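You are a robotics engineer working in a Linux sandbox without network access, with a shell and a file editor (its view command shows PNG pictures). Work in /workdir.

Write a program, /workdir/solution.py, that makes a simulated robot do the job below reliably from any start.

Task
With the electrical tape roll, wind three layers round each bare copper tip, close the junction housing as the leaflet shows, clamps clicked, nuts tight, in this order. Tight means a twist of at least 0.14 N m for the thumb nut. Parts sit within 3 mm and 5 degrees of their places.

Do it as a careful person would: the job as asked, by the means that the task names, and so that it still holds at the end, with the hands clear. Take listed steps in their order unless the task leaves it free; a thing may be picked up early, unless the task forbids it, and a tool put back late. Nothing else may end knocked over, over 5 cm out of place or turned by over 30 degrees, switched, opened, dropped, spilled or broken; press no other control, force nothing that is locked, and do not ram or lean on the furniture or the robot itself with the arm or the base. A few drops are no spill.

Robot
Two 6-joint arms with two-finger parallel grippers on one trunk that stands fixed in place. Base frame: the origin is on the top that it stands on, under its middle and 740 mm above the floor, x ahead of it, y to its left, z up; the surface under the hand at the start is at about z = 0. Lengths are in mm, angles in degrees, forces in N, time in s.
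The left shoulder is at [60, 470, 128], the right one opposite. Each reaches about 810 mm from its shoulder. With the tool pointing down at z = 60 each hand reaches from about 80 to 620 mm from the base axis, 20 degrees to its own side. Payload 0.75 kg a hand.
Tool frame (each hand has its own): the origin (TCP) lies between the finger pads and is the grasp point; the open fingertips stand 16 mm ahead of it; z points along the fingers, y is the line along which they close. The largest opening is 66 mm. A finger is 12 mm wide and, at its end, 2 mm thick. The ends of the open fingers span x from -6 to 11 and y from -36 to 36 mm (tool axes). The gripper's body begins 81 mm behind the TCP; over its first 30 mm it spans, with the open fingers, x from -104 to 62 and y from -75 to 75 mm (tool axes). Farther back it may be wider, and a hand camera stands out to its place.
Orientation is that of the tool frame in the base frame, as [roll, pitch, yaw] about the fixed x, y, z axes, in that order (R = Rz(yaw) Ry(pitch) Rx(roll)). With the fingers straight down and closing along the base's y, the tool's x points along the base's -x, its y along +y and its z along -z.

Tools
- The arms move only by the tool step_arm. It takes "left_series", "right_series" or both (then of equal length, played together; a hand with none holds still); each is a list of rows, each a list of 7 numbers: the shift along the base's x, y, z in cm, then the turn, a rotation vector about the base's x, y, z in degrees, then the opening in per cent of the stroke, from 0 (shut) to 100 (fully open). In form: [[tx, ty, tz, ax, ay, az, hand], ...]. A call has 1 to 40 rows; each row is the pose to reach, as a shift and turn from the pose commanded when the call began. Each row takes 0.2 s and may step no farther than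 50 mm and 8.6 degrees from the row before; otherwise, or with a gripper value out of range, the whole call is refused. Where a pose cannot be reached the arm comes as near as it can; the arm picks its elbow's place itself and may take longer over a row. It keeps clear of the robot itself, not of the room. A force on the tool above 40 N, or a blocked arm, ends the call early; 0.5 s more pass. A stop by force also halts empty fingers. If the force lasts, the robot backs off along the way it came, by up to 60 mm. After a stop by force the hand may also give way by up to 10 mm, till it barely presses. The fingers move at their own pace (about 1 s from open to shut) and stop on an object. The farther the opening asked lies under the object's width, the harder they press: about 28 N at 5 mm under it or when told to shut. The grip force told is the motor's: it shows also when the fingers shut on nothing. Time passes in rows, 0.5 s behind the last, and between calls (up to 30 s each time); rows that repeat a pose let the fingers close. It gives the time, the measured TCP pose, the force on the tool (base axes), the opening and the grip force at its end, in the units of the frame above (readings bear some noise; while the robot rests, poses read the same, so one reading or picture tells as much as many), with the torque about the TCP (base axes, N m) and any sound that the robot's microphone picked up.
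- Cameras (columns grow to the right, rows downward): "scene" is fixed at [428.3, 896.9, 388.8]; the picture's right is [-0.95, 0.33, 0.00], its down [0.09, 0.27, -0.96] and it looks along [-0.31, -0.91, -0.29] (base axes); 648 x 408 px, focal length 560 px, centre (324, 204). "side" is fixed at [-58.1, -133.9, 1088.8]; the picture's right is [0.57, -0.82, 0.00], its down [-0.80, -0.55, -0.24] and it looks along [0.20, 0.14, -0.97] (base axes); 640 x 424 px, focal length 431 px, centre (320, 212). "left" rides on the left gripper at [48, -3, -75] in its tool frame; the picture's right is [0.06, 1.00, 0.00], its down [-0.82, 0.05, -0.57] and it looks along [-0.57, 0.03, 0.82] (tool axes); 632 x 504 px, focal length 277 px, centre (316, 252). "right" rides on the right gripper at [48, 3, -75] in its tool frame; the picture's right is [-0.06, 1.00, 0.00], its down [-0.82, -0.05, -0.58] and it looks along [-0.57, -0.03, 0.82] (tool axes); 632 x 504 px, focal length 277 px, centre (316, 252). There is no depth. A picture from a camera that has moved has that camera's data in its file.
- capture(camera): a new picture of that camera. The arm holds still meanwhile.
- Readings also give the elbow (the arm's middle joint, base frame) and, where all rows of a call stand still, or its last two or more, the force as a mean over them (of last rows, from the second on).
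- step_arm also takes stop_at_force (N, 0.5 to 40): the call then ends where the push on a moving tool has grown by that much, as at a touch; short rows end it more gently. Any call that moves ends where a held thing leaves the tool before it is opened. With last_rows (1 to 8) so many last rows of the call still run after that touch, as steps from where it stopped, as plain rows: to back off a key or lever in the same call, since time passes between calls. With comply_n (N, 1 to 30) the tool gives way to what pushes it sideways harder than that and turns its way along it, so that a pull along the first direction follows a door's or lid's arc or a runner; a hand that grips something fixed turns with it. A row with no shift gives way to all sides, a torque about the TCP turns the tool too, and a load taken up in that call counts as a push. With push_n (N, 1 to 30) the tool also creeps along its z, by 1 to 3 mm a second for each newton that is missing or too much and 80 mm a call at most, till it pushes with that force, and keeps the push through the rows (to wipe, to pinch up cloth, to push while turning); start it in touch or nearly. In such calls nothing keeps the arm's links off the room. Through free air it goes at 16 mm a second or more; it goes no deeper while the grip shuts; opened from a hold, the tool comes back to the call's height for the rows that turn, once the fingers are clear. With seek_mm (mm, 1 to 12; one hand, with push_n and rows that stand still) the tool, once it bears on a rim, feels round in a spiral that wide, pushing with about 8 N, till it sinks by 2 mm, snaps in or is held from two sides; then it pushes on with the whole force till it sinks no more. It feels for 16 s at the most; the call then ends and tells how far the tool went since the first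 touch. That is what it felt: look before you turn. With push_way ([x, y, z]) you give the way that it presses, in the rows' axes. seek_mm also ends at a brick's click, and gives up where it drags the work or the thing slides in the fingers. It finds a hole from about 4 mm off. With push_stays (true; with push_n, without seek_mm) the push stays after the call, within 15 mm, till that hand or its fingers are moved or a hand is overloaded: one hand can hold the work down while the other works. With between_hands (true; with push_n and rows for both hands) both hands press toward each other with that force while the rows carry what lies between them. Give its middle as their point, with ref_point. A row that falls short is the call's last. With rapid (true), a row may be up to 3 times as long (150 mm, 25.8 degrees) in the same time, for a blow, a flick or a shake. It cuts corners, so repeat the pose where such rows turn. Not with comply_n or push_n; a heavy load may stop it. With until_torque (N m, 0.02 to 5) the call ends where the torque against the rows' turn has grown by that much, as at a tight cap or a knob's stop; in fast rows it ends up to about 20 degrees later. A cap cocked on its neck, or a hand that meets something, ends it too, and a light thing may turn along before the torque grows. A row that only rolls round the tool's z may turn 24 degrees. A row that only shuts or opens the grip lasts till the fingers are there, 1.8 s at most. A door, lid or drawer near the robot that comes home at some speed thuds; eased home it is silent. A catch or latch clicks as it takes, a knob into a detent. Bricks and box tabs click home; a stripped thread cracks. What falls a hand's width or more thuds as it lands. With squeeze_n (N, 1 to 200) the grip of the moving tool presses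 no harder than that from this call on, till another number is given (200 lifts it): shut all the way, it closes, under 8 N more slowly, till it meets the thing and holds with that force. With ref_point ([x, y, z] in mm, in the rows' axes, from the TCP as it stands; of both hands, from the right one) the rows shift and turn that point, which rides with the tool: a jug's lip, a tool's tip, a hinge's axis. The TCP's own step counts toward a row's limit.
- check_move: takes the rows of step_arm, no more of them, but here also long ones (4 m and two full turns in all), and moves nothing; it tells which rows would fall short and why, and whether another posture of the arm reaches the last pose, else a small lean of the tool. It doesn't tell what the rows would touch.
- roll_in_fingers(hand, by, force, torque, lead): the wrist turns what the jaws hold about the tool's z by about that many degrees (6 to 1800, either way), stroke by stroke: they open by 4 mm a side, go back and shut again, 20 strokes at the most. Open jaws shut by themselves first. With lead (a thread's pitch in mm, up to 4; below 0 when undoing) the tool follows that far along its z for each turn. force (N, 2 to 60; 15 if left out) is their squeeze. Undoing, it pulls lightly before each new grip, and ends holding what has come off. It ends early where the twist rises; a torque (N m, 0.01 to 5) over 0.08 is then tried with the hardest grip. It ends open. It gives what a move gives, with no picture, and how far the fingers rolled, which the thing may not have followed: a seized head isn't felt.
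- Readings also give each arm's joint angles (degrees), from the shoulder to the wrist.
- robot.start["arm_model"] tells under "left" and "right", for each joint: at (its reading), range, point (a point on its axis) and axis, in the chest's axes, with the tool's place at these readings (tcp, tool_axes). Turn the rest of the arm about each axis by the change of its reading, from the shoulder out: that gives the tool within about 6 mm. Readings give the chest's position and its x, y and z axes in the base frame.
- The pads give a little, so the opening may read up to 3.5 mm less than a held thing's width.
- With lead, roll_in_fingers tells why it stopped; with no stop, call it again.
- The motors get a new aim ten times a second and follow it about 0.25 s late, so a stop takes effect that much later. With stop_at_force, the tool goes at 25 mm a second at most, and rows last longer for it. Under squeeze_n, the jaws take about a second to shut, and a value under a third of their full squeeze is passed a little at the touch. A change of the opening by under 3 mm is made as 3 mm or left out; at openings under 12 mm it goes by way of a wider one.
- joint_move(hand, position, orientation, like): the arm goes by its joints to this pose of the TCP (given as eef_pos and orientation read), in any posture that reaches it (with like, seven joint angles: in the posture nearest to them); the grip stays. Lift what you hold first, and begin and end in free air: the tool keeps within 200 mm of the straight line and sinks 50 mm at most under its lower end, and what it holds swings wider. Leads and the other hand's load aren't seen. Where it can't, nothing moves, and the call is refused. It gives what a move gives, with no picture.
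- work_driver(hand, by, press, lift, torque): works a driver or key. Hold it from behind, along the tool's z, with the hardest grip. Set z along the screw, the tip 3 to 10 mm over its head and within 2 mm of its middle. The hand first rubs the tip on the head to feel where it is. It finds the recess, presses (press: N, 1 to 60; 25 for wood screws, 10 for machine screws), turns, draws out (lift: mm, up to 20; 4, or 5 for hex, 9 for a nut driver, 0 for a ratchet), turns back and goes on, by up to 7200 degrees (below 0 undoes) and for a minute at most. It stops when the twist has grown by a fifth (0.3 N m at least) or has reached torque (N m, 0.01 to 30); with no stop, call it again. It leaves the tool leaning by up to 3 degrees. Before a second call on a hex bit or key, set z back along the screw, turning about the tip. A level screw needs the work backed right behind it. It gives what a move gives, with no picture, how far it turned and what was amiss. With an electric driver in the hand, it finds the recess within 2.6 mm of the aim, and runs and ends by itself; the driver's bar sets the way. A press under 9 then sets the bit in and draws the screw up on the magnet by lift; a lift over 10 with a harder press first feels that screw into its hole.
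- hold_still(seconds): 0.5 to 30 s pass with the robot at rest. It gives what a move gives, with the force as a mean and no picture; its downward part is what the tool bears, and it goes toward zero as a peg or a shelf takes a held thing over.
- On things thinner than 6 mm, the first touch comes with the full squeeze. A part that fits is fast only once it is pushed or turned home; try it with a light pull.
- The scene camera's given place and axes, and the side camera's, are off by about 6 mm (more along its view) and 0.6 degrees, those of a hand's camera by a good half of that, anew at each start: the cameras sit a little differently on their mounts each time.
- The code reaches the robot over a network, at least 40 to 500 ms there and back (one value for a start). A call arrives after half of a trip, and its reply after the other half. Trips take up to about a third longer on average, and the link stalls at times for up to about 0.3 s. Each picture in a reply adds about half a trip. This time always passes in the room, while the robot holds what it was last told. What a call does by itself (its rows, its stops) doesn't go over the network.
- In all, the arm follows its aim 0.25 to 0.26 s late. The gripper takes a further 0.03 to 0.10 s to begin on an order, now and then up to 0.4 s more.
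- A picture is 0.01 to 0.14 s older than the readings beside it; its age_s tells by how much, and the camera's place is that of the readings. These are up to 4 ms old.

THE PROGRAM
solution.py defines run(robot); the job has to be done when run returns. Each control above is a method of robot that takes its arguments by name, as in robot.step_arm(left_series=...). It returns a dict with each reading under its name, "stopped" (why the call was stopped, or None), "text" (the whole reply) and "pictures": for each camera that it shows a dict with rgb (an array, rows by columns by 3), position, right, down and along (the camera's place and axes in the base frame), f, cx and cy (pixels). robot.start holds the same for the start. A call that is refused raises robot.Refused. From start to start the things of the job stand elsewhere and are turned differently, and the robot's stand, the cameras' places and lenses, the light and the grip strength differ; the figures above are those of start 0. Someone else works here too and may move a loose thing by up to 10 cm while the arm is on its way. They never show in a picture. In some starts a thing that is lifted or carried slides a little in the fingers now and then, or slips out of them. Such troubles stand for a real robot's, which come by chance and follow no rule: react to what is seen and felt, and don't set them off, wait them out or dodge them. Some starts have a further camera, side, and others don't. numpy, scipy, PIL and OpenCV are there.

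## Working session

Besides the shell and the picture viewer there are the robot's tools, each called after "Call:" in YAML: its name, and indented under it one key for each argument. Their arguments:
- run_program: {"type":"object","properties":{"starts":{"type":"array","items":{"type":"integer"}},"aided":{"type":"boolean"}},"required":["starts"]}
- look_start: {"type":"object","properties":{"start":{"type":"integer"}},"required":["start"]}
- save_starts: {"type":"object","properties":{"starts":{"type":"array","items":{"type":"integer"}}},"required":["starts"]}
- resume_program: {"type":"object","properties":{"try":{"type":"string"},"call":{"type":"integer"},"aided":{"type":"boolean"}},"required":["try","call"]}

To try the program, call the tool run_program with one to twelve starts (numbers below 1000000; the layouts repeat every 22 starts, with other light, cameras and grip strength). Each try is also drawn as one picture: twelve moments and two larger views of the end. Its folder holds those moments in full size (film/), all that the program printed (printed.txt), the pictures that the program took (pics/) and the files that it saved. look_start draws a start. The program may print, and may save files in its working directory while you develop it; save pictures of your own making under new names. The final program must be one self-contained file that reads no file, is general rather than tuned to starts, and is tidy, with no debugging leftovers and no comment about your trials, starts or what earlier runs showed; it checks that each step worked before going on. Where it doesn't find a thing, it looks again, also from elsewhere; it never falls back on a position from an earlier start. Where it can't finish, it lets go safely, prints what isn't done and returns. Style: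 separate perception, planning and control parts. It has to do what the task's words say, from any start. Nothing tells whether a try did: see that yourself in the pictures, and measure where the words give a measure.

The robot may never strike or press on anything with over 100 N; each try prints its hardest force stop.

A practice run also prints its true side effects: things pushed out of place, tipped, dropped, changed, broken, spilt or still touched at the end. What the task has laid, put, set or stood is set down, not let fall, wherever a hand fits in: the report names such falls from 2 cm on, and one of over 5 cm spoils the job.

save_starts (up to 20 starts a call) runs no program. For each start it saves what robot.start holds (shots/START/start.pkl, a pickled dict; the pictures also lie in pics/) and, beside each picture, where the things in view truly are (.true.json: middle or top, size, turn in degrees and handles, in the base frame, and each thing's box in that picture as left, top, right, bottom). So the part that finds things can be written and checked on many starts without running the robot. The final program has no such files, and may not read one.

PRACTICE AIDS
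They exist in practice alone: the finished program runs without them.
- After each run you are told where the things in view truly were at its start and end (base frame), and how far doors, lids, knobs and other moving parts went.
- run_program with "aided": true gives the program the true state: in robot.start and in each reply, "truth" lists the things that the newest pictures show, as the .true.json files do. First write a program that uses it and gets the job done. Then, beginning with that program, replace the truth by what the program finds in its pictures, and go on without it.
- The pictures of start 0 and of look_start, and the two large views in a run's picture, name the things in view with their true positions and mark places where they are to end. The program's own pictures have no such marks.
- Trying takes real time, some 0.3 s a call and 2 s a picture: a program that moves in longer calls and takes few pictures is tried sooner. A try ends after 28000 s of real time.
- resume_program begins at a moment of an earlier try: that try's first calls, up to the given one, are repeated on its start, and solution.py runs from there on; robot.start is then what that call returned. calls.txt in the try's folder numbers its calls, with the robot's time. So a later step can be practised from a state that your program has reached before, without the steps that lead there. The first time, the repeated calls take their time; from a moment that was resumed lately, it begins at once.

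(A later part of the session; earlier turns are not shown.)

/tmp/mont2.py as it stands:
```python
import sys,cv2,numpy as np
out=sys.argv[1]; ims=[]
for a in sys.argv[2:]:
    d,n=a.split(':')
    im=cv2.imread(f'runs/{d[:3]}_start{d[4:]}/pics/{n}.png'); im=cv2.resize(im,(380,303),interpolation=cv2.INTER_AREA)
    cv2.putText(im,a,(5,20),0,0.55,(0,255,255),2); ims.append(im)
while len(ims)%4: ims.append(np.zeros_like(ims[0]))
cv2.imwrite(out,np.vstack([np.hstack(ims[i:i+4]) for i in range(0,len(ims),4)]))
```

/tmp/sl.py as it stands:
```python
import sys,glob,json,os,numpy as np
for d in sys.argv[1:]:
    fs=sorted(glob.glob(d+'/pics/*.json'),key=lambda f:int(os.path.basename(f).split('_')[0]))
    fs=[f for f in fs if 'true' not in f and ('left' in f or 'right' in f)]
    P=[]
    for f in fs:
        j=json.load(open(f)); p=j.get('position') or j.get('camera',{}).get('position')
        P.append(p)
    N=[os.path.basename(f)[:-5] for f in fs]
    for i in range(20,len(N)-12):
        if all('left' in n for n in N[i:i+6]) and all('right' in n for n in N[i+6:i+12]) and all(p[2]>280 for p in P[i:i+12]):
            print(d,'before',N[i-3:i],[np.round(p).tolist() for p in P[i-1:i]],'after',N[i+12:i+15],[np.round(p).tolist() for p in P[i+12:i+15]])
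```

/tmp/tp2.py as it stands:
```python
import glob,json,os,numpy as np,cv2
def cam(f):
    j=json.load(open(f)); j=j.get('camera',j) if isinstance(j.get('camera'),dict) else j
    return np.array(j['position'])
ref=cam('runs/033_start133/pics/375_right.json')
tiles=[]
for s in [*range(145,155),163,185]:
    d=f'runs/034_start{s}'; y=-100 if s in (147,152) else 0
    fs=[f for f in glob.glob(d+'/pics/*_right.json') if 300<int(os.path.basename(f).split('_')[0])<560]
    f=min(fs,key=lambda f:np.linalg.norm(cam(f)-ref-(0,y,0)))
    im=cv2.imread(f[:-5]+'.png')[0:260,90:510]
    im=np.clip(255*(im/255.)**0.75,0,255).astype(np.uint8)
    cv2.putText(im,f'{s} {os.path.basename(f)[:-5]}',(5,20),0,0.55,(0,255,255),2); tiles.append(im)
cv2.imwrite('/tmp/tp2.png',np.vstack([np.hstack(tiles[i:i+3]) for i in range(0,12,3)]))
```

View /tmp/z192.png

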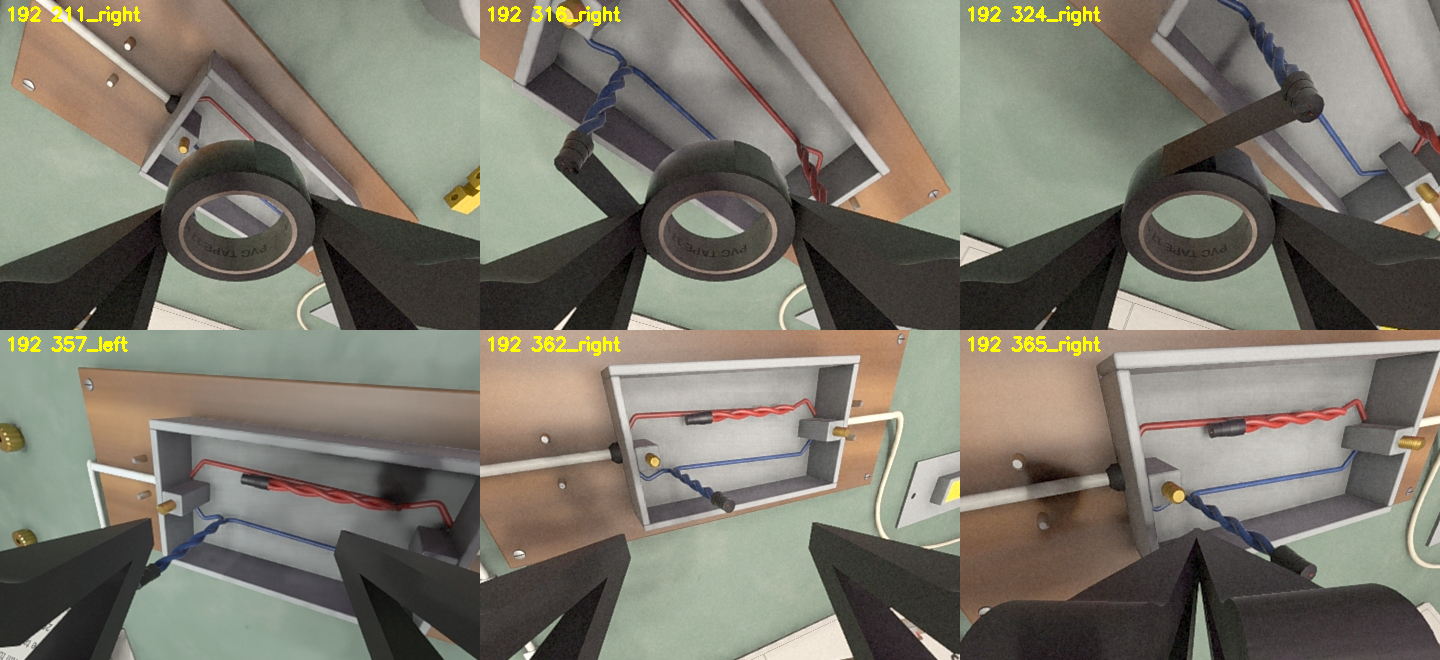

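Call:
run_program:
  starts: [198,199,200,201,202,203,204,205,206,208]

```text
start 198: the program ran to its end; ended at 1455 s after 698 calls; force stops 0; side effects: none; picture: runs/036_start198/film.png
truly, at the start (base frame, mm): electrical tape roll middle [120.0, -220.0, 9.0], turned 107.0 degrees; junction housing middle [180.0, 0.0, 29.0], turned -90.0 degrees; junction cover middle [214.0, 310.0, 10.0], turned -105.0 degrees; lead clamp middle [79.0, 167.0, 8.0], turned 93.0 degrees; thumb nut middle [306.0, 19.0, 8.0], turned -46.0 degrees; lead clamp middle [93.0, 289.0, 8.0], turned 99.0 degrees; thumb nut middle [56.0, -273.0, 8.0], turned -149.0 degrees; blue twisted joint middle [194.0, -45.0, 62.0], turned to 0.0 degrees (shut 0.0, open 90.0); red twisted joint middle [166.0, 45.0, 62.0], turned to 0.0 degrees (shut 0.0, open 90.0); leaflet middle [497.0, 123.0, 133.0], turned -90.0 degrees; jointed plug lead middle [311.0, 281.0, 5.0]; taping card middle [525.0, -235.0, 133.0], turned -88.0 degrees; dead lead plug middle [361.0, 490.0, 8.0], turned -175.0 degrees
truly, at the end (base frame, mm): electrical tape roll middle [122.0, -219.0, 9.0], turned 108.0 degrees; junction housing middle [180.0, 0.0, 29.0], turned -90.0 degrees; junction cover middle [180.0, -1.0, 58.0], turned -90.0 degrees; lead clamp middle [180.0, 112.0, 22.0], turned 90.0 degrees; thumb nut middle [180.0, 64.0, 60.0], turned 137.0 degrees; lead clamp middle [180.0, -112.0, 22.0], turned -90.0 degrees; thumb nut middle [180.0, -64.0, 60.0], turned 7.0 degrees; jointed plug lead middle [311.0, 281.0, 5.0]; dead lead plug middle [361.0, 490.0, 8.0], turned -175.0 degrees; taping card middle [525.0, -235.0, 133.0], turned -88.0 degrees; leaflet middle [497.0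, 123.0, 133.0], turned -90.0 degrees; red twisted joint middle [166.0, 7.0, 24.0], turned to 90.0 degrees (shut 0.0, open 90.0)
truly, parts that move: blue twisted joint turns from 0 (shut) to 90 (open) degrees: 0 at the start, 0 to 90 on the way, 90 at the end; red twisted joint turns from 0 (shut) to 90 (open) degrees: 0 at the start, 0 to 90 on the way, 90 at the end
All steps are done.

start 199: the program ran to its end; ended at 1721 s after 865 calls; force stops 0; side effects: none; picture: runs/036_start199/film.png
truly, at the start (base frame, mm): electrical tape roll middle [109.0, -307.0, 9.0], turned -142.0 degrees; junction housing middle [180.0, 0.0, 29.0], turned -90.0 degrees; junction cover middle [185.0, 294.0, 10.0], turned 111.0 degrees; lead clamp middle [56.0, 201.0, 8.0], turned 59.0 degrees; thumb nut middle [175.0, -215.0, 8.0], turned -124.0 degrees; lead clamp middle [85.0, 328.0, 8.0], turned -19.0 degrees; thumb nut middle [55.0, -162.0, 8.0], turned 9.0 degrees; blue twisted joint middle [194.0, -45.0, 62.0], turned to 0.0 degrees (shut 0.0, open 90.0); taping card middle [510.0, -246.0, 133.0], turned -87.0 degrees; red twisted joint middle [166.0, 45.0, 62.0], turned to 0.0 degrees (shut 0.0, open 90.0); jointed plug lead middle [310.0, 281.0, 5.0]; leaflet middle [510.0, 165.0, 133.0], turned -85.0 degrees; dead lead plug middle [361.0, 490.0, 8.0], turned -175.0 degrees
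truly, at the end (base frame, mm): electrical tape roll middle [111.0, -305.0, 9.0], turned -150.0 degrees; junction housing middle [180.0, 0.0, 29.0], turned -90.0 degrees; junction cover middle [181.0, 0.0, 58.0], turned 90.0 degrees; lead clamp middle [180.0, 112.0, 22.0], turned -90.0 degrees; thumb nut middle [180.0, 64.0, 60.0], turned 13.0 degrees; lead clamp middle [180.0, -112.0, 22.0], turned -90.0 degrees; thumb nut middle [180.0, -64.0, 60.0], turned 124.0 degrees; jointed plug lead middle [310.0, 281.0, 5.0]; dead lead plug middle [361.0, 490.0, 8.0], turned -175.0 degrees; taping card middle [510.0, -246.0, 133.0], turned -87.0 degrees; leaflet middle [510.0, 165.0, 133.0], turned -85.0 degrees
truly, parts that move: blue twisted joint turns from 0 (shut) to 90 (open) degrees: 0 at the start, 0 to 90 on the way, 90 at the end; red twisted joint turns from 0 (shut) to 90 (open) degrees: 0 at the start, 0 to 90 on the way, 90 at the end
Trouble with the cover: the cover has left the fingers
All steps are done.

start 200: the program ran to its end; ended at 1176 s after 650 calls; force stops 0; side effects: none; picture: runs/036_start200/film.png
truly, at the start (base frame, mm): electrical tape roll middle [296.0, -309.0, 9.0], turned 47.0 degrees; junction housing middle [180.0, -100.0, 29.0], turned -90.0 degrees; junction cover middle [209.0, 224.0, 10.0], turned -76.0 degrees; lead clamp middle [24.0, 184.0, 8.0], turned 144.0 degrees; thumb nut middle [147.0, -317.0, 8.0], turned -156.0 degrees; lead clamp middle [92.0, 273.0, 8.0], turned 11.0 degrees; thumb nut middle [51.0, -204.0, 8.0], turned 160.0 degrees; taping card middle [516.0, -335.0, 133.0], turned -96.0 degrees; leaflet middle [532.0, 22.0, 133.0], turned -90.0 degrees; jointed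 plug lead middle [311.0, 181.0, 5.0]; red twisted joint middle [166.0, -55.0, 62.0], turned to 0.0 degrees (shut 0.0, open 90.0); blue twisted joint middle [194.0, -145.0, 62.0], turned to 0.0 degrees (shut 0.0, open 90.0); dead lead plug middle [361.0, 390.0, 8.0], turned -175.0 degrees
truly, at the end (base frame, mm): electrical tape roll middle [296.0, -307.0, 9.0], turned 46.0 degrees; junction housing middle [180.0, -100.0, 29.0], turned -90.0 degrees; junction cover middle [180.0, -101.0, 58.0], turned -90.0 degrees; lead clamp middle [180.0, 12.0, 22.0], turned -90.0 degrees; thumb nut middle [180.0, -164.0, 60.0], turned 48.0 degrees; lead clamp middle [180.0, -212.0, 22.0], turned -90.0 degrees; thumb nut middle [180.0, -36.0, 60.0], turned -24.0 degrees; dead lead plug middle [361.0, 390.0, 8.0], turned -175.0 degrees; jointed plug lead middle [311.0, 181.0, 5.0]; taping card middle [516.0, -335.0, 133.0], turned -96.0 degrees
truly, parts that move: red twisted joint turns from 0 (shut) to 90 (open) degrees: 0 at the start, 0 to 90 on the way, 90 at the end; blue twisted joint turns from 0 (shut) to 90 (open) degrees: 0 at the start, 0 to 90 on the way, 90 at the end
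All steps are done.

start 201: the program ran to its end; ended at 1250 s after 744 calls; force stops 0; side effects: none; picture: runs/036_start201/film.png
truly, at the start (base frame, mm): electrical tape roll middle [224.0, -450.0, 9.0], turned 155.0 degrees; junction housing middle [180.0, -100.0, 29.0], turned -90.0 degrees; junction cover middle [164.0, 210.0, 10.0], turned -105.0 degrees; lead clamp middle [64.0, -67.0, 8.0], turned -116.0 degrees; thumb nut middle [21.0, -324.0, 8.0], turned 26.0 degrees; lead clamp middle [6.0, 224.0, 8.0], turned -138.0 degrees; thumb nut middle [106.0, -262.0, 8.0], turned -177.0 degrees; taping card middle [508.0, -373.0, 133.0], turned -92.0 degrees; dead lead plug middle [361.0, 390.0, 8.0], turned -175.0 degrees; blue twisted joint middle [194.0, -145.0, 62.0], turned to 0.0 degrees (shut 0.0, open 90.0); jointed plug lead middle [311.0, 181.0, 5.0]; leaflet middle [481.0, 80.0, 133.0], turned -90.0 degrees
truly, at the end (base frame, mm): electrical tape roll middle [224.0, -448.0, 9.0], turned 154.0 degrees; junction housing middle [180.0, -100.0, 29.0], turned -90.0 degrees; junction cover middle [180.0, -100.0, 58.0], turned -90.0 degrees; lead clamp middle [180.0, -212.0, 22.0], turned -91.0 degrees; thumb nut middle [180.0, -164.0, 60.0], turned -132.0 degrees; lead clamp middle [180.0, 12.0, 22.0], turned -90.0 degrees; thumb nut middle [180.0, -36.0, 60.0], turned 65.0 degrees; dead lead plug middle [361.0, 390.0, 8.0], turned -175.0 degrees; taping card middle [508.0, -373.0, 133.0], turned -92.0 degrees; jointed plug lead middle [311.0, 181.0, 5.0]; blue twisted joint middle [194.0, -107.0, 24.0], turned to 90.0 degrees (shut 0.0, open 90.0); red twisted joint middle [166.0, -93.0, 24.0], turned to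 89.7 degrees (shut 0.0, open 90.0)
truly, parts that move: blue twisted joint turns from 0 (shut) to 90 (open) degrees: 0 at the start, 0 to 90 on the way, 90 at the end; red twisted joint turns from 0 (shut) to 90 (open) degrees: 0 at the start, 0 to 89.7 on the way, 89.7 at the end
Trouble with the right nut: the thumb nut has left the fingers
All steps are done.

start 202: the program ran to its end; ended at 1581 s after 823 calls; force stops 0; side effects: none; picture: runs/036_start202/film.png
truly, at the start (base frame, mm): electrical tape roll middle [198.0, -370.0, 9.0], turned -8.0 degrees; junction housing middle [180.0, -50.0, 29.0], turned -90.0 degrees; junction cover middle [246.0, 276.0, 10.0], turned -73.0 degrees; lead clamp middle [74.0, 219.0, 8.0], turned -128.0 degrees; thumb nut middle [35.0, -238.0, 8.0], turned 66.0 degrees; lead clamp middle [17.0, 338.0, 8.0], turned -176.0 degrees; thumb nut middle [85.0, -26.0, 8.0], turned -36.0 degrees; blue twisted joint middle [194.0, -95.0, 62.0], turned to 0.0 degrees (shut 0.0, open 90.0); jointed plug lead middle [310.0, 231.0, 5.0]; leaflet middle [512.0, 48.0, 133.0], turned -91.0 degrees; red twisted joint middle [166.0, -5.0, 62.0], turned to 0.0 degrees (shut 0.0, open 90.0); dead lead plug middle [361.0, 440.0, 8.0], turned -175.0 degrees; taping card middle [495.0, -371.0, 133.0], turned -93.0 degrees
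truly, at the end (base frame, mm): electrical tape roll middle [199.0, -368.0, 9.0], turned -7.0 degrees; junction housing middle [180.0, -50.0, 29.0], turned -90.0 degrees; junction cover middle [180.0, -49.0, 58.0], turned -90.0 degrees; lead clamp middle [180.0, 62.0, 22.0], turned 90.0 degrees; thumb nut middle [180.0, 14.0, 60.0], turned -115.0 degrees; lead clamp middle [180.0, -162.0, 22.0], turned 90.0 degrees; thumb nut middle [180.0, -114.0, 60.0], turned 49.0 degrees; dead lead plug middle [361.0, 440.0, 8.0], turned -175.0 degrees; jointed plug lead middle [310.0, 231.0, 5.0]; taping card middle [495.0, -371.0, 133.0], turned -93.0 degrees; blue twisted joint middle [194.0, -57.0, 24.0], turned to 90.0 degrees (shut 0.0, open 90.0); red twisted joint middle [166.0, -43.0, 24.0], turned to 90.0 degrees (shut 0.0, open 90.0)
truly, parts that move: blue twisted joint turns from 0 (shut) to 90 (open) degrees: 0 at the start, 0 to 90 on the way, 90 at the end; red twisted joint turns from 0 (shut) to 90 (open) degrees: 0 at the start, 0 to 90 on the way, 90 at the end
Trouble with the right nut: the thumb nut has left the fingers
All steps are done.

start 203: the program ran to its end; ended at 1263 s after 685 calls; force stops 0; side effects: none; picture: runs/036_start203/film.png
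truly, at the start (base frame, mm): electrical tape roll middle [287.0, -429.0, 9.0], turned -38.0 degrees; junction housing middle [180.0, -100.0, 29.0], turned -90.0 degrees; junction cover middle [262.0, 208.0, 10.0], turned -83.0 degrees; lead clamp middle [99.0, 106.0, 8.0], turned -89.0 degrees; thumb nut middle [81.0, -343.0, 8.0], turned 135.0 degrees; lead clamp middle [94.0, 184.0, 8.0], turned -146.0 degrees; thumb nut middle [29.0, -234.0, 8.0], turned 112.0 degrees; dead lead plug middle [361.0, 390.0, 8.0], turned -175.0 degrees; taping card middle [520.0, -406.0, 133.0], turned -89.0 degrees; jointed plug lead middle [310.0, 181.0, 5.0]; blue twisted joint middle [194.0, -145.0, 62.0], turned to 0.0 degrees (shut 0.0, open 90.0)
truly, at the end (base frame, mm): electrical tape roll middle [286.0, -427.0, 9.0], turned -39.0 degrees; junction housing middle [180.0, -100.0, 29.0], turned -90.0 degrees; junction cover middle [181.0, -101.0, 58.0], turned -90.0 degrees; lead clamp middle [180.0, -212.0, 22.0], turned -90.0 degrees; thumb nut middle [180.0, -164.0, 60.0], turned -44.0 degrees; lead clamp middle [180.0, 12.0, 22.0], turned 90.0 degrees; thumb nut middle [180.0, -36.0, 60.0], turned -70.0 degrees; dead lead plug middle [361.0, 390.0, 8.0], turned -175.0 degrees; jointed plug lead middle [310.0, 181.0, 5.0]; taping card middle [520.0, -406.0, 133.0], turned -89.0 degrees; blue twisted joint middle [194.0, -107.0, 24.0], turned to 90.0 degrees (shut 0.0, open 90.0); red twisted joint middle [166.0, -93.0, 24.0], turned to 90.0 degrees (shut 0.0, open 90.0)
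truly, parts that move: blue twisted joint turns from 0 (shut) to 90 (open) degrees: 0 at the start, 0 to 90 on the way, 90 at the end; red twisted joint turns from 0 (shut) to 90 (open) degrees: 0 at the start, 0 to 90 on the way, 90 at the end
All steps are done.

start 204: the program ran to its end; ended at 1155 s after 652 calls; force stops 0; side effects: none; picture: runs/036_start204/film.png
truly, at the start (base frame, mm): electrical tape roll middle [6.0, -131.0, 9.0], turned -14.0 degrees; junction housing middle [180.0, -100.0, 29.0], turned -90.0 degrees; junction cover middle [187.0, 232.0, 10.0], turned -101.0 degrees; lead clamp middle [55.0, 135.0, 8.0], turned -19.0 degrees; thumb nut middle [236.0, -375.0, 8.0], turned -4.0 degrees; lead clamp middle [11.0, 197.0, 8.0], turned -61.0 degrees; thumb nut middle [357.0, -173.0, 8.0], turned -77.0 degrees; taping card middle [505.0, -293.0, 133.0], turned -89.0 degrees; leaflet middle [500.0, 112.0, 133.0], turned -91.0 degrees; red twisted joint middle [166.0, -55.0, 62.0], turned to 0.0 degrees (shut 0.0, open 90.0); jointed plug lead middle [311.0, 181.0, 5.0]; blue twisted joint middle [194.0, -145.0, 62.0], turned to 0.0 degrees (shut 0.0, open 90.0); dead lead plug middle [361.0, 390.0, 8.0], turned -175.0 degrees
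truly, at the end (base frame, mm): electrical tape roll middle [8.0, -132.0, 9.0], turned -15.0 degrees; junction housing middle [180.0, -100.0, 29.0], turned -90.0 degrees; junction cover middle [179.0, -100.0, 58.0], turned -90.0 degrees; lead clamp middle [180.0, -212.0, 22.0], turned -91.0 degrees; thumb nut middle [180.0, -36.0, 60.0], turned -119.0 degrees; lead clamp middle [180.0, 12.0, 22.0], turned 90.0 degrees; thumb nut middle [180.0, -164.0, 60.0], turned 3.0 degrees; dead lead plug middle [361.0, 390.0, 8.0], turned -175.0 degrees; jointed plug lead middle [311.0, 181.0, 5.0]; taping card middle [505.0, -293.0, 133.0], turned -89.0 degrees; blue twisted joint middle [194.0, -107.0, 24.0], turned to 90.0 degrees (shut 0.0, open 90.0); red twisted joint middle [166.0, -93.0, 24.0], turned to 89.9 degrees (shut 0.0, open 90.0); leaflet middle [500.0, 112.0, 133.0], turned -91.0 degrees
truly, parts that move: red twisted joint turns from 0 (shut) to 90 (open) degrees: 0 at the start, 0 to 89.9 on the way, 89.9 at the end; blue twisted joint turns from 0 (shut) to 90 (open) degrees: 0 at the start, 0 to 90 on the way, 90 at the end
All steps are done.

start 205: the program ran to its end; ended at 1691 s after 881 calls; force stops 0; side effects: none; picture: runs/036_start205/film.png
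truly, at the start (base frame, mm): electrical tape roll middle [137.0, -240.0, 9.0], turned 55.0 degrees; junction housing middle [180.0, 0.0, 29.0], turned -90.0 degrees; junction cover middle [183.0, 324.0, 10.0], turned -98.0 degrees; lead clamp middle [75.0, 324.0, 8.0], turned 42.0 degrees; thumb nut middle [296.0, -305.0, 8.0], turned 114.0 degrees; lead clamp middle [72.0, 197.0, 8.0], turned 54.0 degrees; thumb nut middle [15.0, -106.0, 8.0], turned 16.0 degrees; blue twisted joint middle [194.0, -45.0, 62.0], turned to 0.0 degrees (shut 0.0, open 90.0); taping card middle [506.0, -197.0, 133.0], turned -94.0 degrees; leaflet middle [488.0, 167.0, 133.0], turned -90.0 degrees; red twisted joint middle [166.0, 45.0, 62.0], turned to 0.0 degrees (shut 0.0, open 90.0); jointed plug lead middle [310.0, 281.0, 5.0]; dead lead plug middle [361.0, 490.0, 8.0], turned -175.0 degrees
truly, at the end (base frame, mm): electrical tape roll middle [138.0, -239.0, 9.0], turned 58.0 degrees; junction housing middle [180.0, 0.0, 29.0], turned -90.0 degrees; junction cover middle [180.0, -1.0, 58.0], turned -89.0 degrees; lead clamp middle [180.0, -112.0, 22.0], turned 90.0 degrees; thumb nut middle [180.0, 64.0, 60.0], turned -20.0 degrees; lead clamp middle [180.0, 112.0, 22.0], turned 90.0 degrees; thumb nut middle [180.0, -64.0, 60.0], turned 39.0 degrees; jointed plug lead middle [310.0, 281.0, 5.0]; dead lead plug middle [361.0, 490.0, 8.0], turned -175.0 degrees; taping card middle [506.0, -197.0, 133.0], turned -94.0 degrees; leaflet middle [488.0, 167.0, 133.0], turned -90.0 degrees; blue twisted joint middle [194.0, -7.0, 24.0], turned to 90.0 degrees (shut 0.0, open 90.0)
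truly, parts that move: blue twisted joint turns from 0 (shut) to 90 (open) degrees: 0 at the start, 0 to 90 on the way, 90 at the end; red twisted joint turns from 0 (shut) to 90 (open) degrees: 0 at the start, 0 to 90 on the way, 90 at the end
Trouble with the right nut: the thumb nut has left the fingers
All steps are done.

start 206: the program ran to its end; ended at 1272 s after 661 calls; force stops 0; side effects: none; picture: runs/036_start206/film.png
truly, at the start (base frame, mm): electrical tape roll middle [17.0, -235.0, 9.0], turned 29.0 degrees; junction housing middle [180.0, -100.0, 29.0], turned -90.0 degrees; junction cover middle [218.0, 195.0, 10.0], turned -110.0 degrees; lead clamp middle [26.0, 121.0, 8.0], turned -90.0 degrees; thumb nut middle [19.0, -161.0, 8.0], turned 149.0 degrees; lead clamp middle [78.0, 224.0, 8.0], turned -132.0 degrees; thumb nut middle [234.0, -395.0, 8.0], turned -42.0 degrees; dead lead plug middle [361.0, 390.0, 8.0], turned -175.0 degrees; taping card middle [538.0, -334.0, 133.0], turned -90.0 degrees; blue twisted joint middle [194.0, -145.0, 62.0], turned to 0.0 degrees (shut 0.0, open 90.0); jointed plug lead middle [310.0, 181.0, 5.0]; red twisted joint middle [166.0, -55.0, 62.0], turned to 0.0 degrees (shut 0.0, open 90.0)
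truly, at the end (base frame, mm): electrical tape roll middle [20.0, -237.0, 9.0], turned 29.0 degrees; junction housing middle [180.0, -100.0, 29.0], turned -90.0 degrees; junction cover middle [180.0, -100.0, 58.0], turned -90.0 degrees; lead clamp middle [180.0, 12.0, 22.0], turned 90.0 degrees; thumb nut middle [180.0, -164.0, 60.0], turned -87.0 degrees; lead clamp middle [180.0, -212.0, 22.0], turned 89.0 degrees; thumb nut middle [180.0, -36.0, 60.0], turned -161.0 degrees; dead lead plug middle [361.0, 390.0, 8.0], turned -175.0 degrees; jointed plug lead middle [310.0, 181.0, 5.0]; taping card middle [538.0, -334.0, 133.0], turned -90.0 degrees
truly, parts that move: blue twisted joint turns from 0 (shut) to 90 (open) degrees: 0 at the start, 0 to 90 on the way, 90 at the end; red twisted joint turns from 0 (shut) to 90 (open) degrees: 0 at the start, 0 to 90 on the way, 90 at the end
All steps are done.

start 208: the program ran to its end; ended at 1123 s after 679 calls; force stops 0; side effects: none; picture: runs/036_start208/film.png
truly, at the start (base frame, mm): electrical tape roll middle [47.0, -286.0, 9.0], turned -58.0 degrees; junction housing middle [180.0, 0.0, 29.0], turned -90.0 degrees; junction cover middle [267.0, 317.0, 10.0], turned -103.0 degrees; lead clamp middle [18.0, 108.0, 8.0], turned 136.0 degrees; thumb nut middle [216.0, -354.0, 8.0], turned 67.0 degrees; lead clamp middle [42.0, 333.0, 8.0], turned 130.0 degrees; thumb nut middle [183.0, -275.0, 8.0], turned 147.0 degrees; leaflet middle [505.0, 106.0, 133.0], turned -89.0 degrees; red twisted joint middle [166.0, 45.0, 62.0], turned to 0.0 degrees (shut 0.0, open 90.0); blue twisted joint middle [194.0, -45.0, 62.0], turned to 0.0 degrees (shut 0.0, open 90.0);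 taping card middle [504.0, -276.0, 133.0], turned -89.0 degrees; jointed plug lead middle [310.0, 281.0, 5.0]; dead lead plug middle [361.0, 490.0, 8.0], turned -175.0 degrees
truly, at the end (base frame, mm): electrical tape roll middle [43.0, -281.0, 9.0], turned -58.0 degrees; junction housing middle [180.0, 0.0, 29.0], turned -90.0 degrees; junction cover middle [181.0, -1.0, 58.0], turned -90.0 degrees; lead clamp middle [180.0, 112.0, 22.0], turned -89.0 degrees; thumb nut middle [180.0, 64.0, 60.0], turned -65.0 degrees; lead clamp middle [180.0, -112.0, 22.0], turned 90.0 degrees; thumb nut middle [180.0, -64.0, 60.0], turned -33.0 degrees; jointed plug lead middle [310.0, 281.0, 5.0]; dead lead plug middle [361.0, 490.0, 8.0], turned -175.0 degrees; taping card middle [504.0, -276.0, 133.0], turned -89.0 degrees; leaflet middle [505.0, 106.0, 133.0], turned -89.0 degrees
truly, parts that move: red twisted joint turns from 0 (shut) to 90 (open) degrees: 0 at the start, 0 to 90 on the way, 90 at the end; blue twisted joint turns from 0 (shut) to 90 (open) degrees: 0 at the start, 0 to 90 on the way, 90 at the end
All steps are done.
```

```bash
cd /workdir && cmp solution.py /tmp/final_v6.py && cmp solution.py runs/036_start208/solution.py && echo same
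sed -e "s/\[\*range(145,155),163,185\]/[*range(198,207),208]/; s/034_start/036_start/; s/y=-100 if s in (147,152) else 0/y=-100 if s in (200,201,203,204,206) else -50 if s==202 else 0/; s/^cv2.imwrite/tiles+=[tiles[0]*0]*2\ncv2.imwrite/" /tmp/tp2.py > /tmp/tp4.py && python /tmp/tp4.py; python /tmp/sl.py runs/036_start*
```

```text
same
runs/036_start199 before ['619_left', '624_left', '626_left'] [[160.0, 331.0, 118.0]] after ['670_left', '675_left', '677_left'] [[171.0, 39.0, 154.0], [160.0, 330.0, 136.0], [161.0, 330.0, 118.0]]
runs/036_start201 before ['616_right', '626_right', '630_right'] [[269.0, -98.0, 119.0]] after ['678_right', '679_right', '683_right'] [[238.0, -58.0, 138.0], [238.0, -58.0, 138.0], [249.0, -21.0, 142.0]]
runs/036_start202 before ['702_left', '705_left', '713_left'] [[73.0, -16.0, 130.0]] after ['755_right', '756_right', '760_right'] [[281.0, -39.0, 133.0], [281.0, -39.0, 133.0], [273.0, -31.0, 134.0]]
runs/036_start205 before ['727_right', '729_right', '738_right'] [[285.0, -124.0, 116.0]] after ['778_right', '779_right', '782_right'] [[213.0, -28.0, 174.0], [213.0, -28.0, 174.0], [277.0, -153.0, 132.0]]
```

View /tmp/tp2.png

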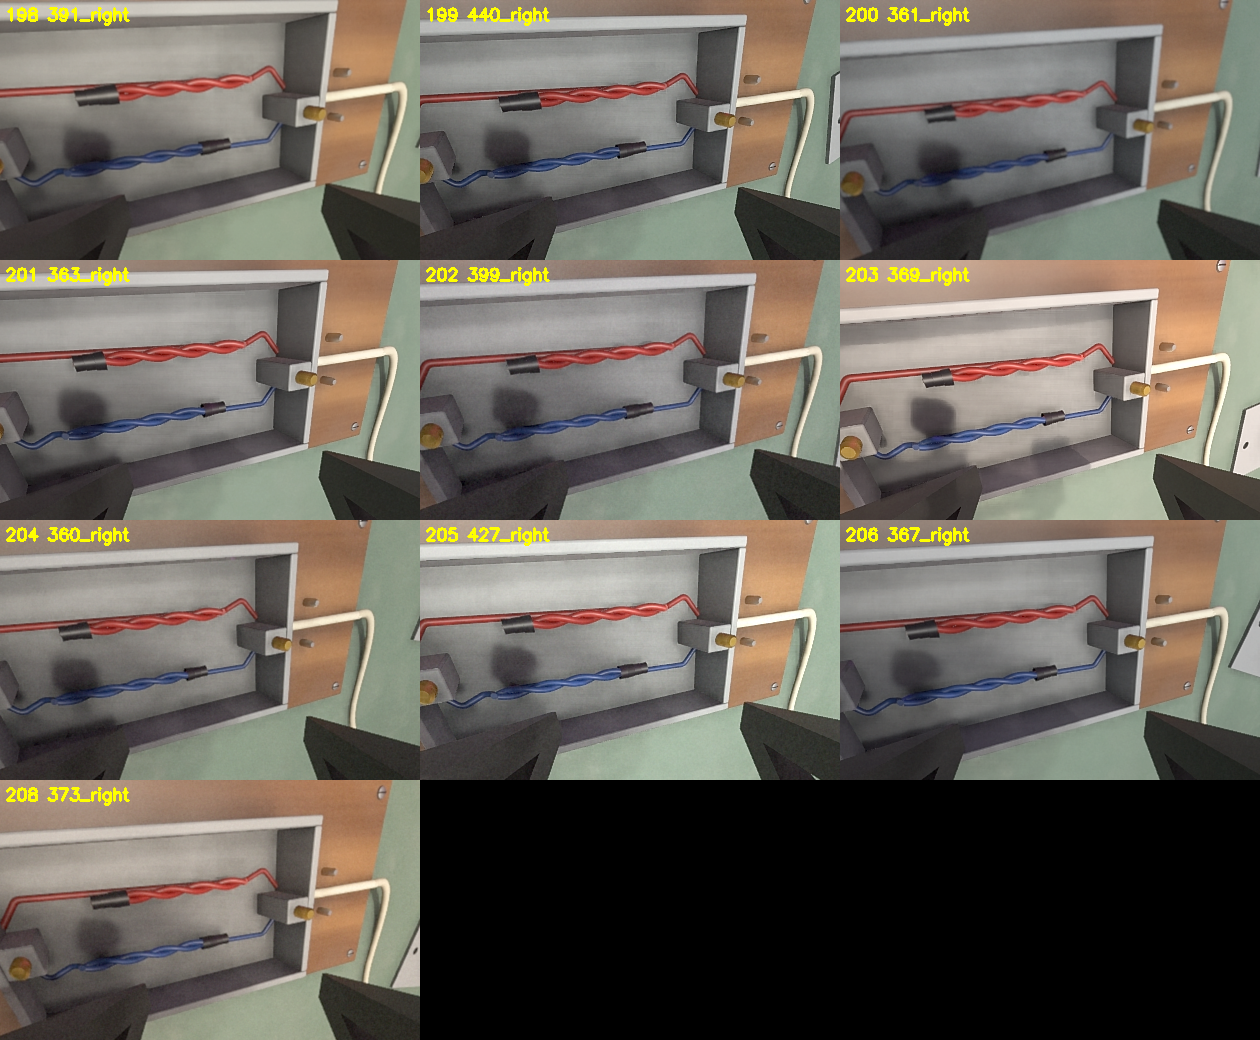

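```bash
cd /workdir && python /tmp/mont2.py /tmp/g4.png 035_196:721_right 036_201:630_right 036_202:713_left 036_205:738_right 035_196:764_right 036_201:683_right 036_202:760_right 036_205:782_right 035_189:637_right 035_189:680_right 035_187:389_left 036_199:626_left; for a in "035_start196 719 728" "036_start201 628 645" "036_start202 711 722" "036_start205 736 746"; do set -- $a; echo $1; sed -n "$2,$3p" runs/$1/calls.txt | tr '\n' ';'; echo; done
```

```text
035_start196
719 1234.4 s step_arm;720 1235.6 s step_arm;721 1236.7 s step_arm;722 1236.8 s capture;723 1238.9 s step_arm;724 1239.0 s capture;725 1240.4 s step_arm;726 1241.4 s step_arm;727 1242.4 s step_arm;728 1243.8 s step_arm;
036_start201
628 1016.3 s capture;629 1018.0 s step_arm;630 1019.0 s step_arm;631 1020.4 s step_arm;632 1021.9 s step_arm;633 1023.5 s step_arm;634 1023.5 s capture;635 1029.3 s step_arm;636 1029.3 s capture;637 1030.8 s step_arm;638 1032.0 s step_arm;639 1032.9 s step_arm;640 1034.1 s step_arm;641 1035.3 s step_arm;642 1037.5 s step_arm;643 1052.7 s step_arm;644 1059.3 s step_arm;645 1060.2 s step_arm;
036_start202
711 1330.2 s capture;712 1332.0 s step_arm;713 1333.4 s step_arm;714 1334.5 s step_arm;715 1335.7 s step_arm;716 1336.9 s step_arm;717 1338.3 s step_arm;718 1339.7 s step_arm;719 1341.1 s step_arm;720 1342.5 s step_arm;721 1344.8 s step_arm;722 1359.9 s step_arm;
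036_start205
736 1397.3 s step_arm;737 1398.4 s step_arm;738 1399.9 s step_arm;739 1401.7 s step_arm;740 1403.4 s step_arm;741 1403.7 s capture;742 1409.2 s step_arm;743 1411.5 s step_arm;744 1412.7 s step_arm;745 1412.9 s capture;746 1414.6 s step_arm;
```

View /tmp/g4.png

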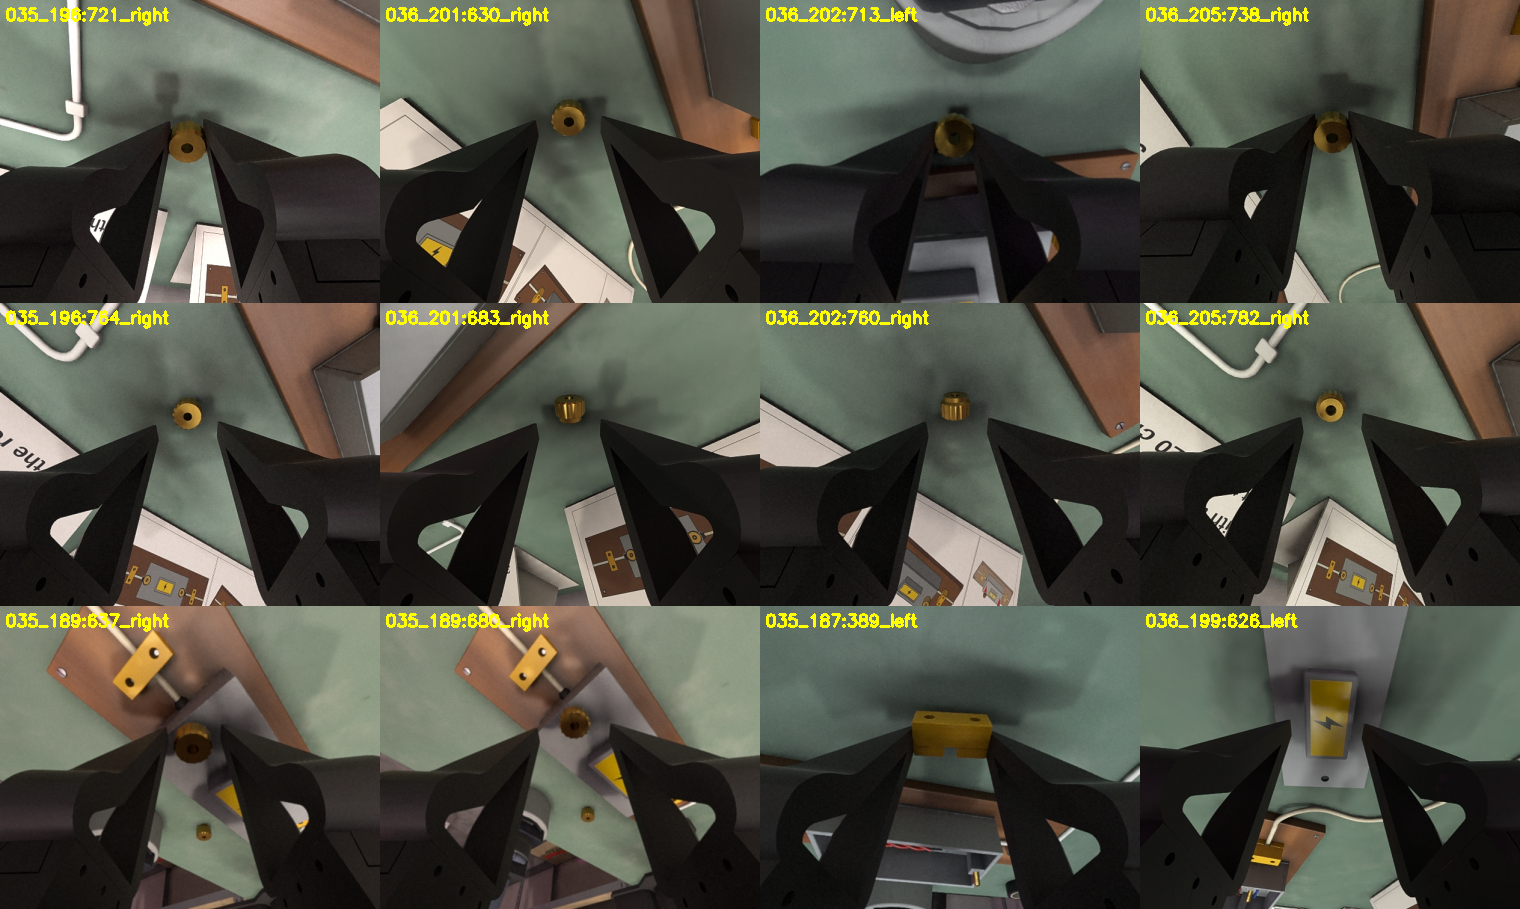

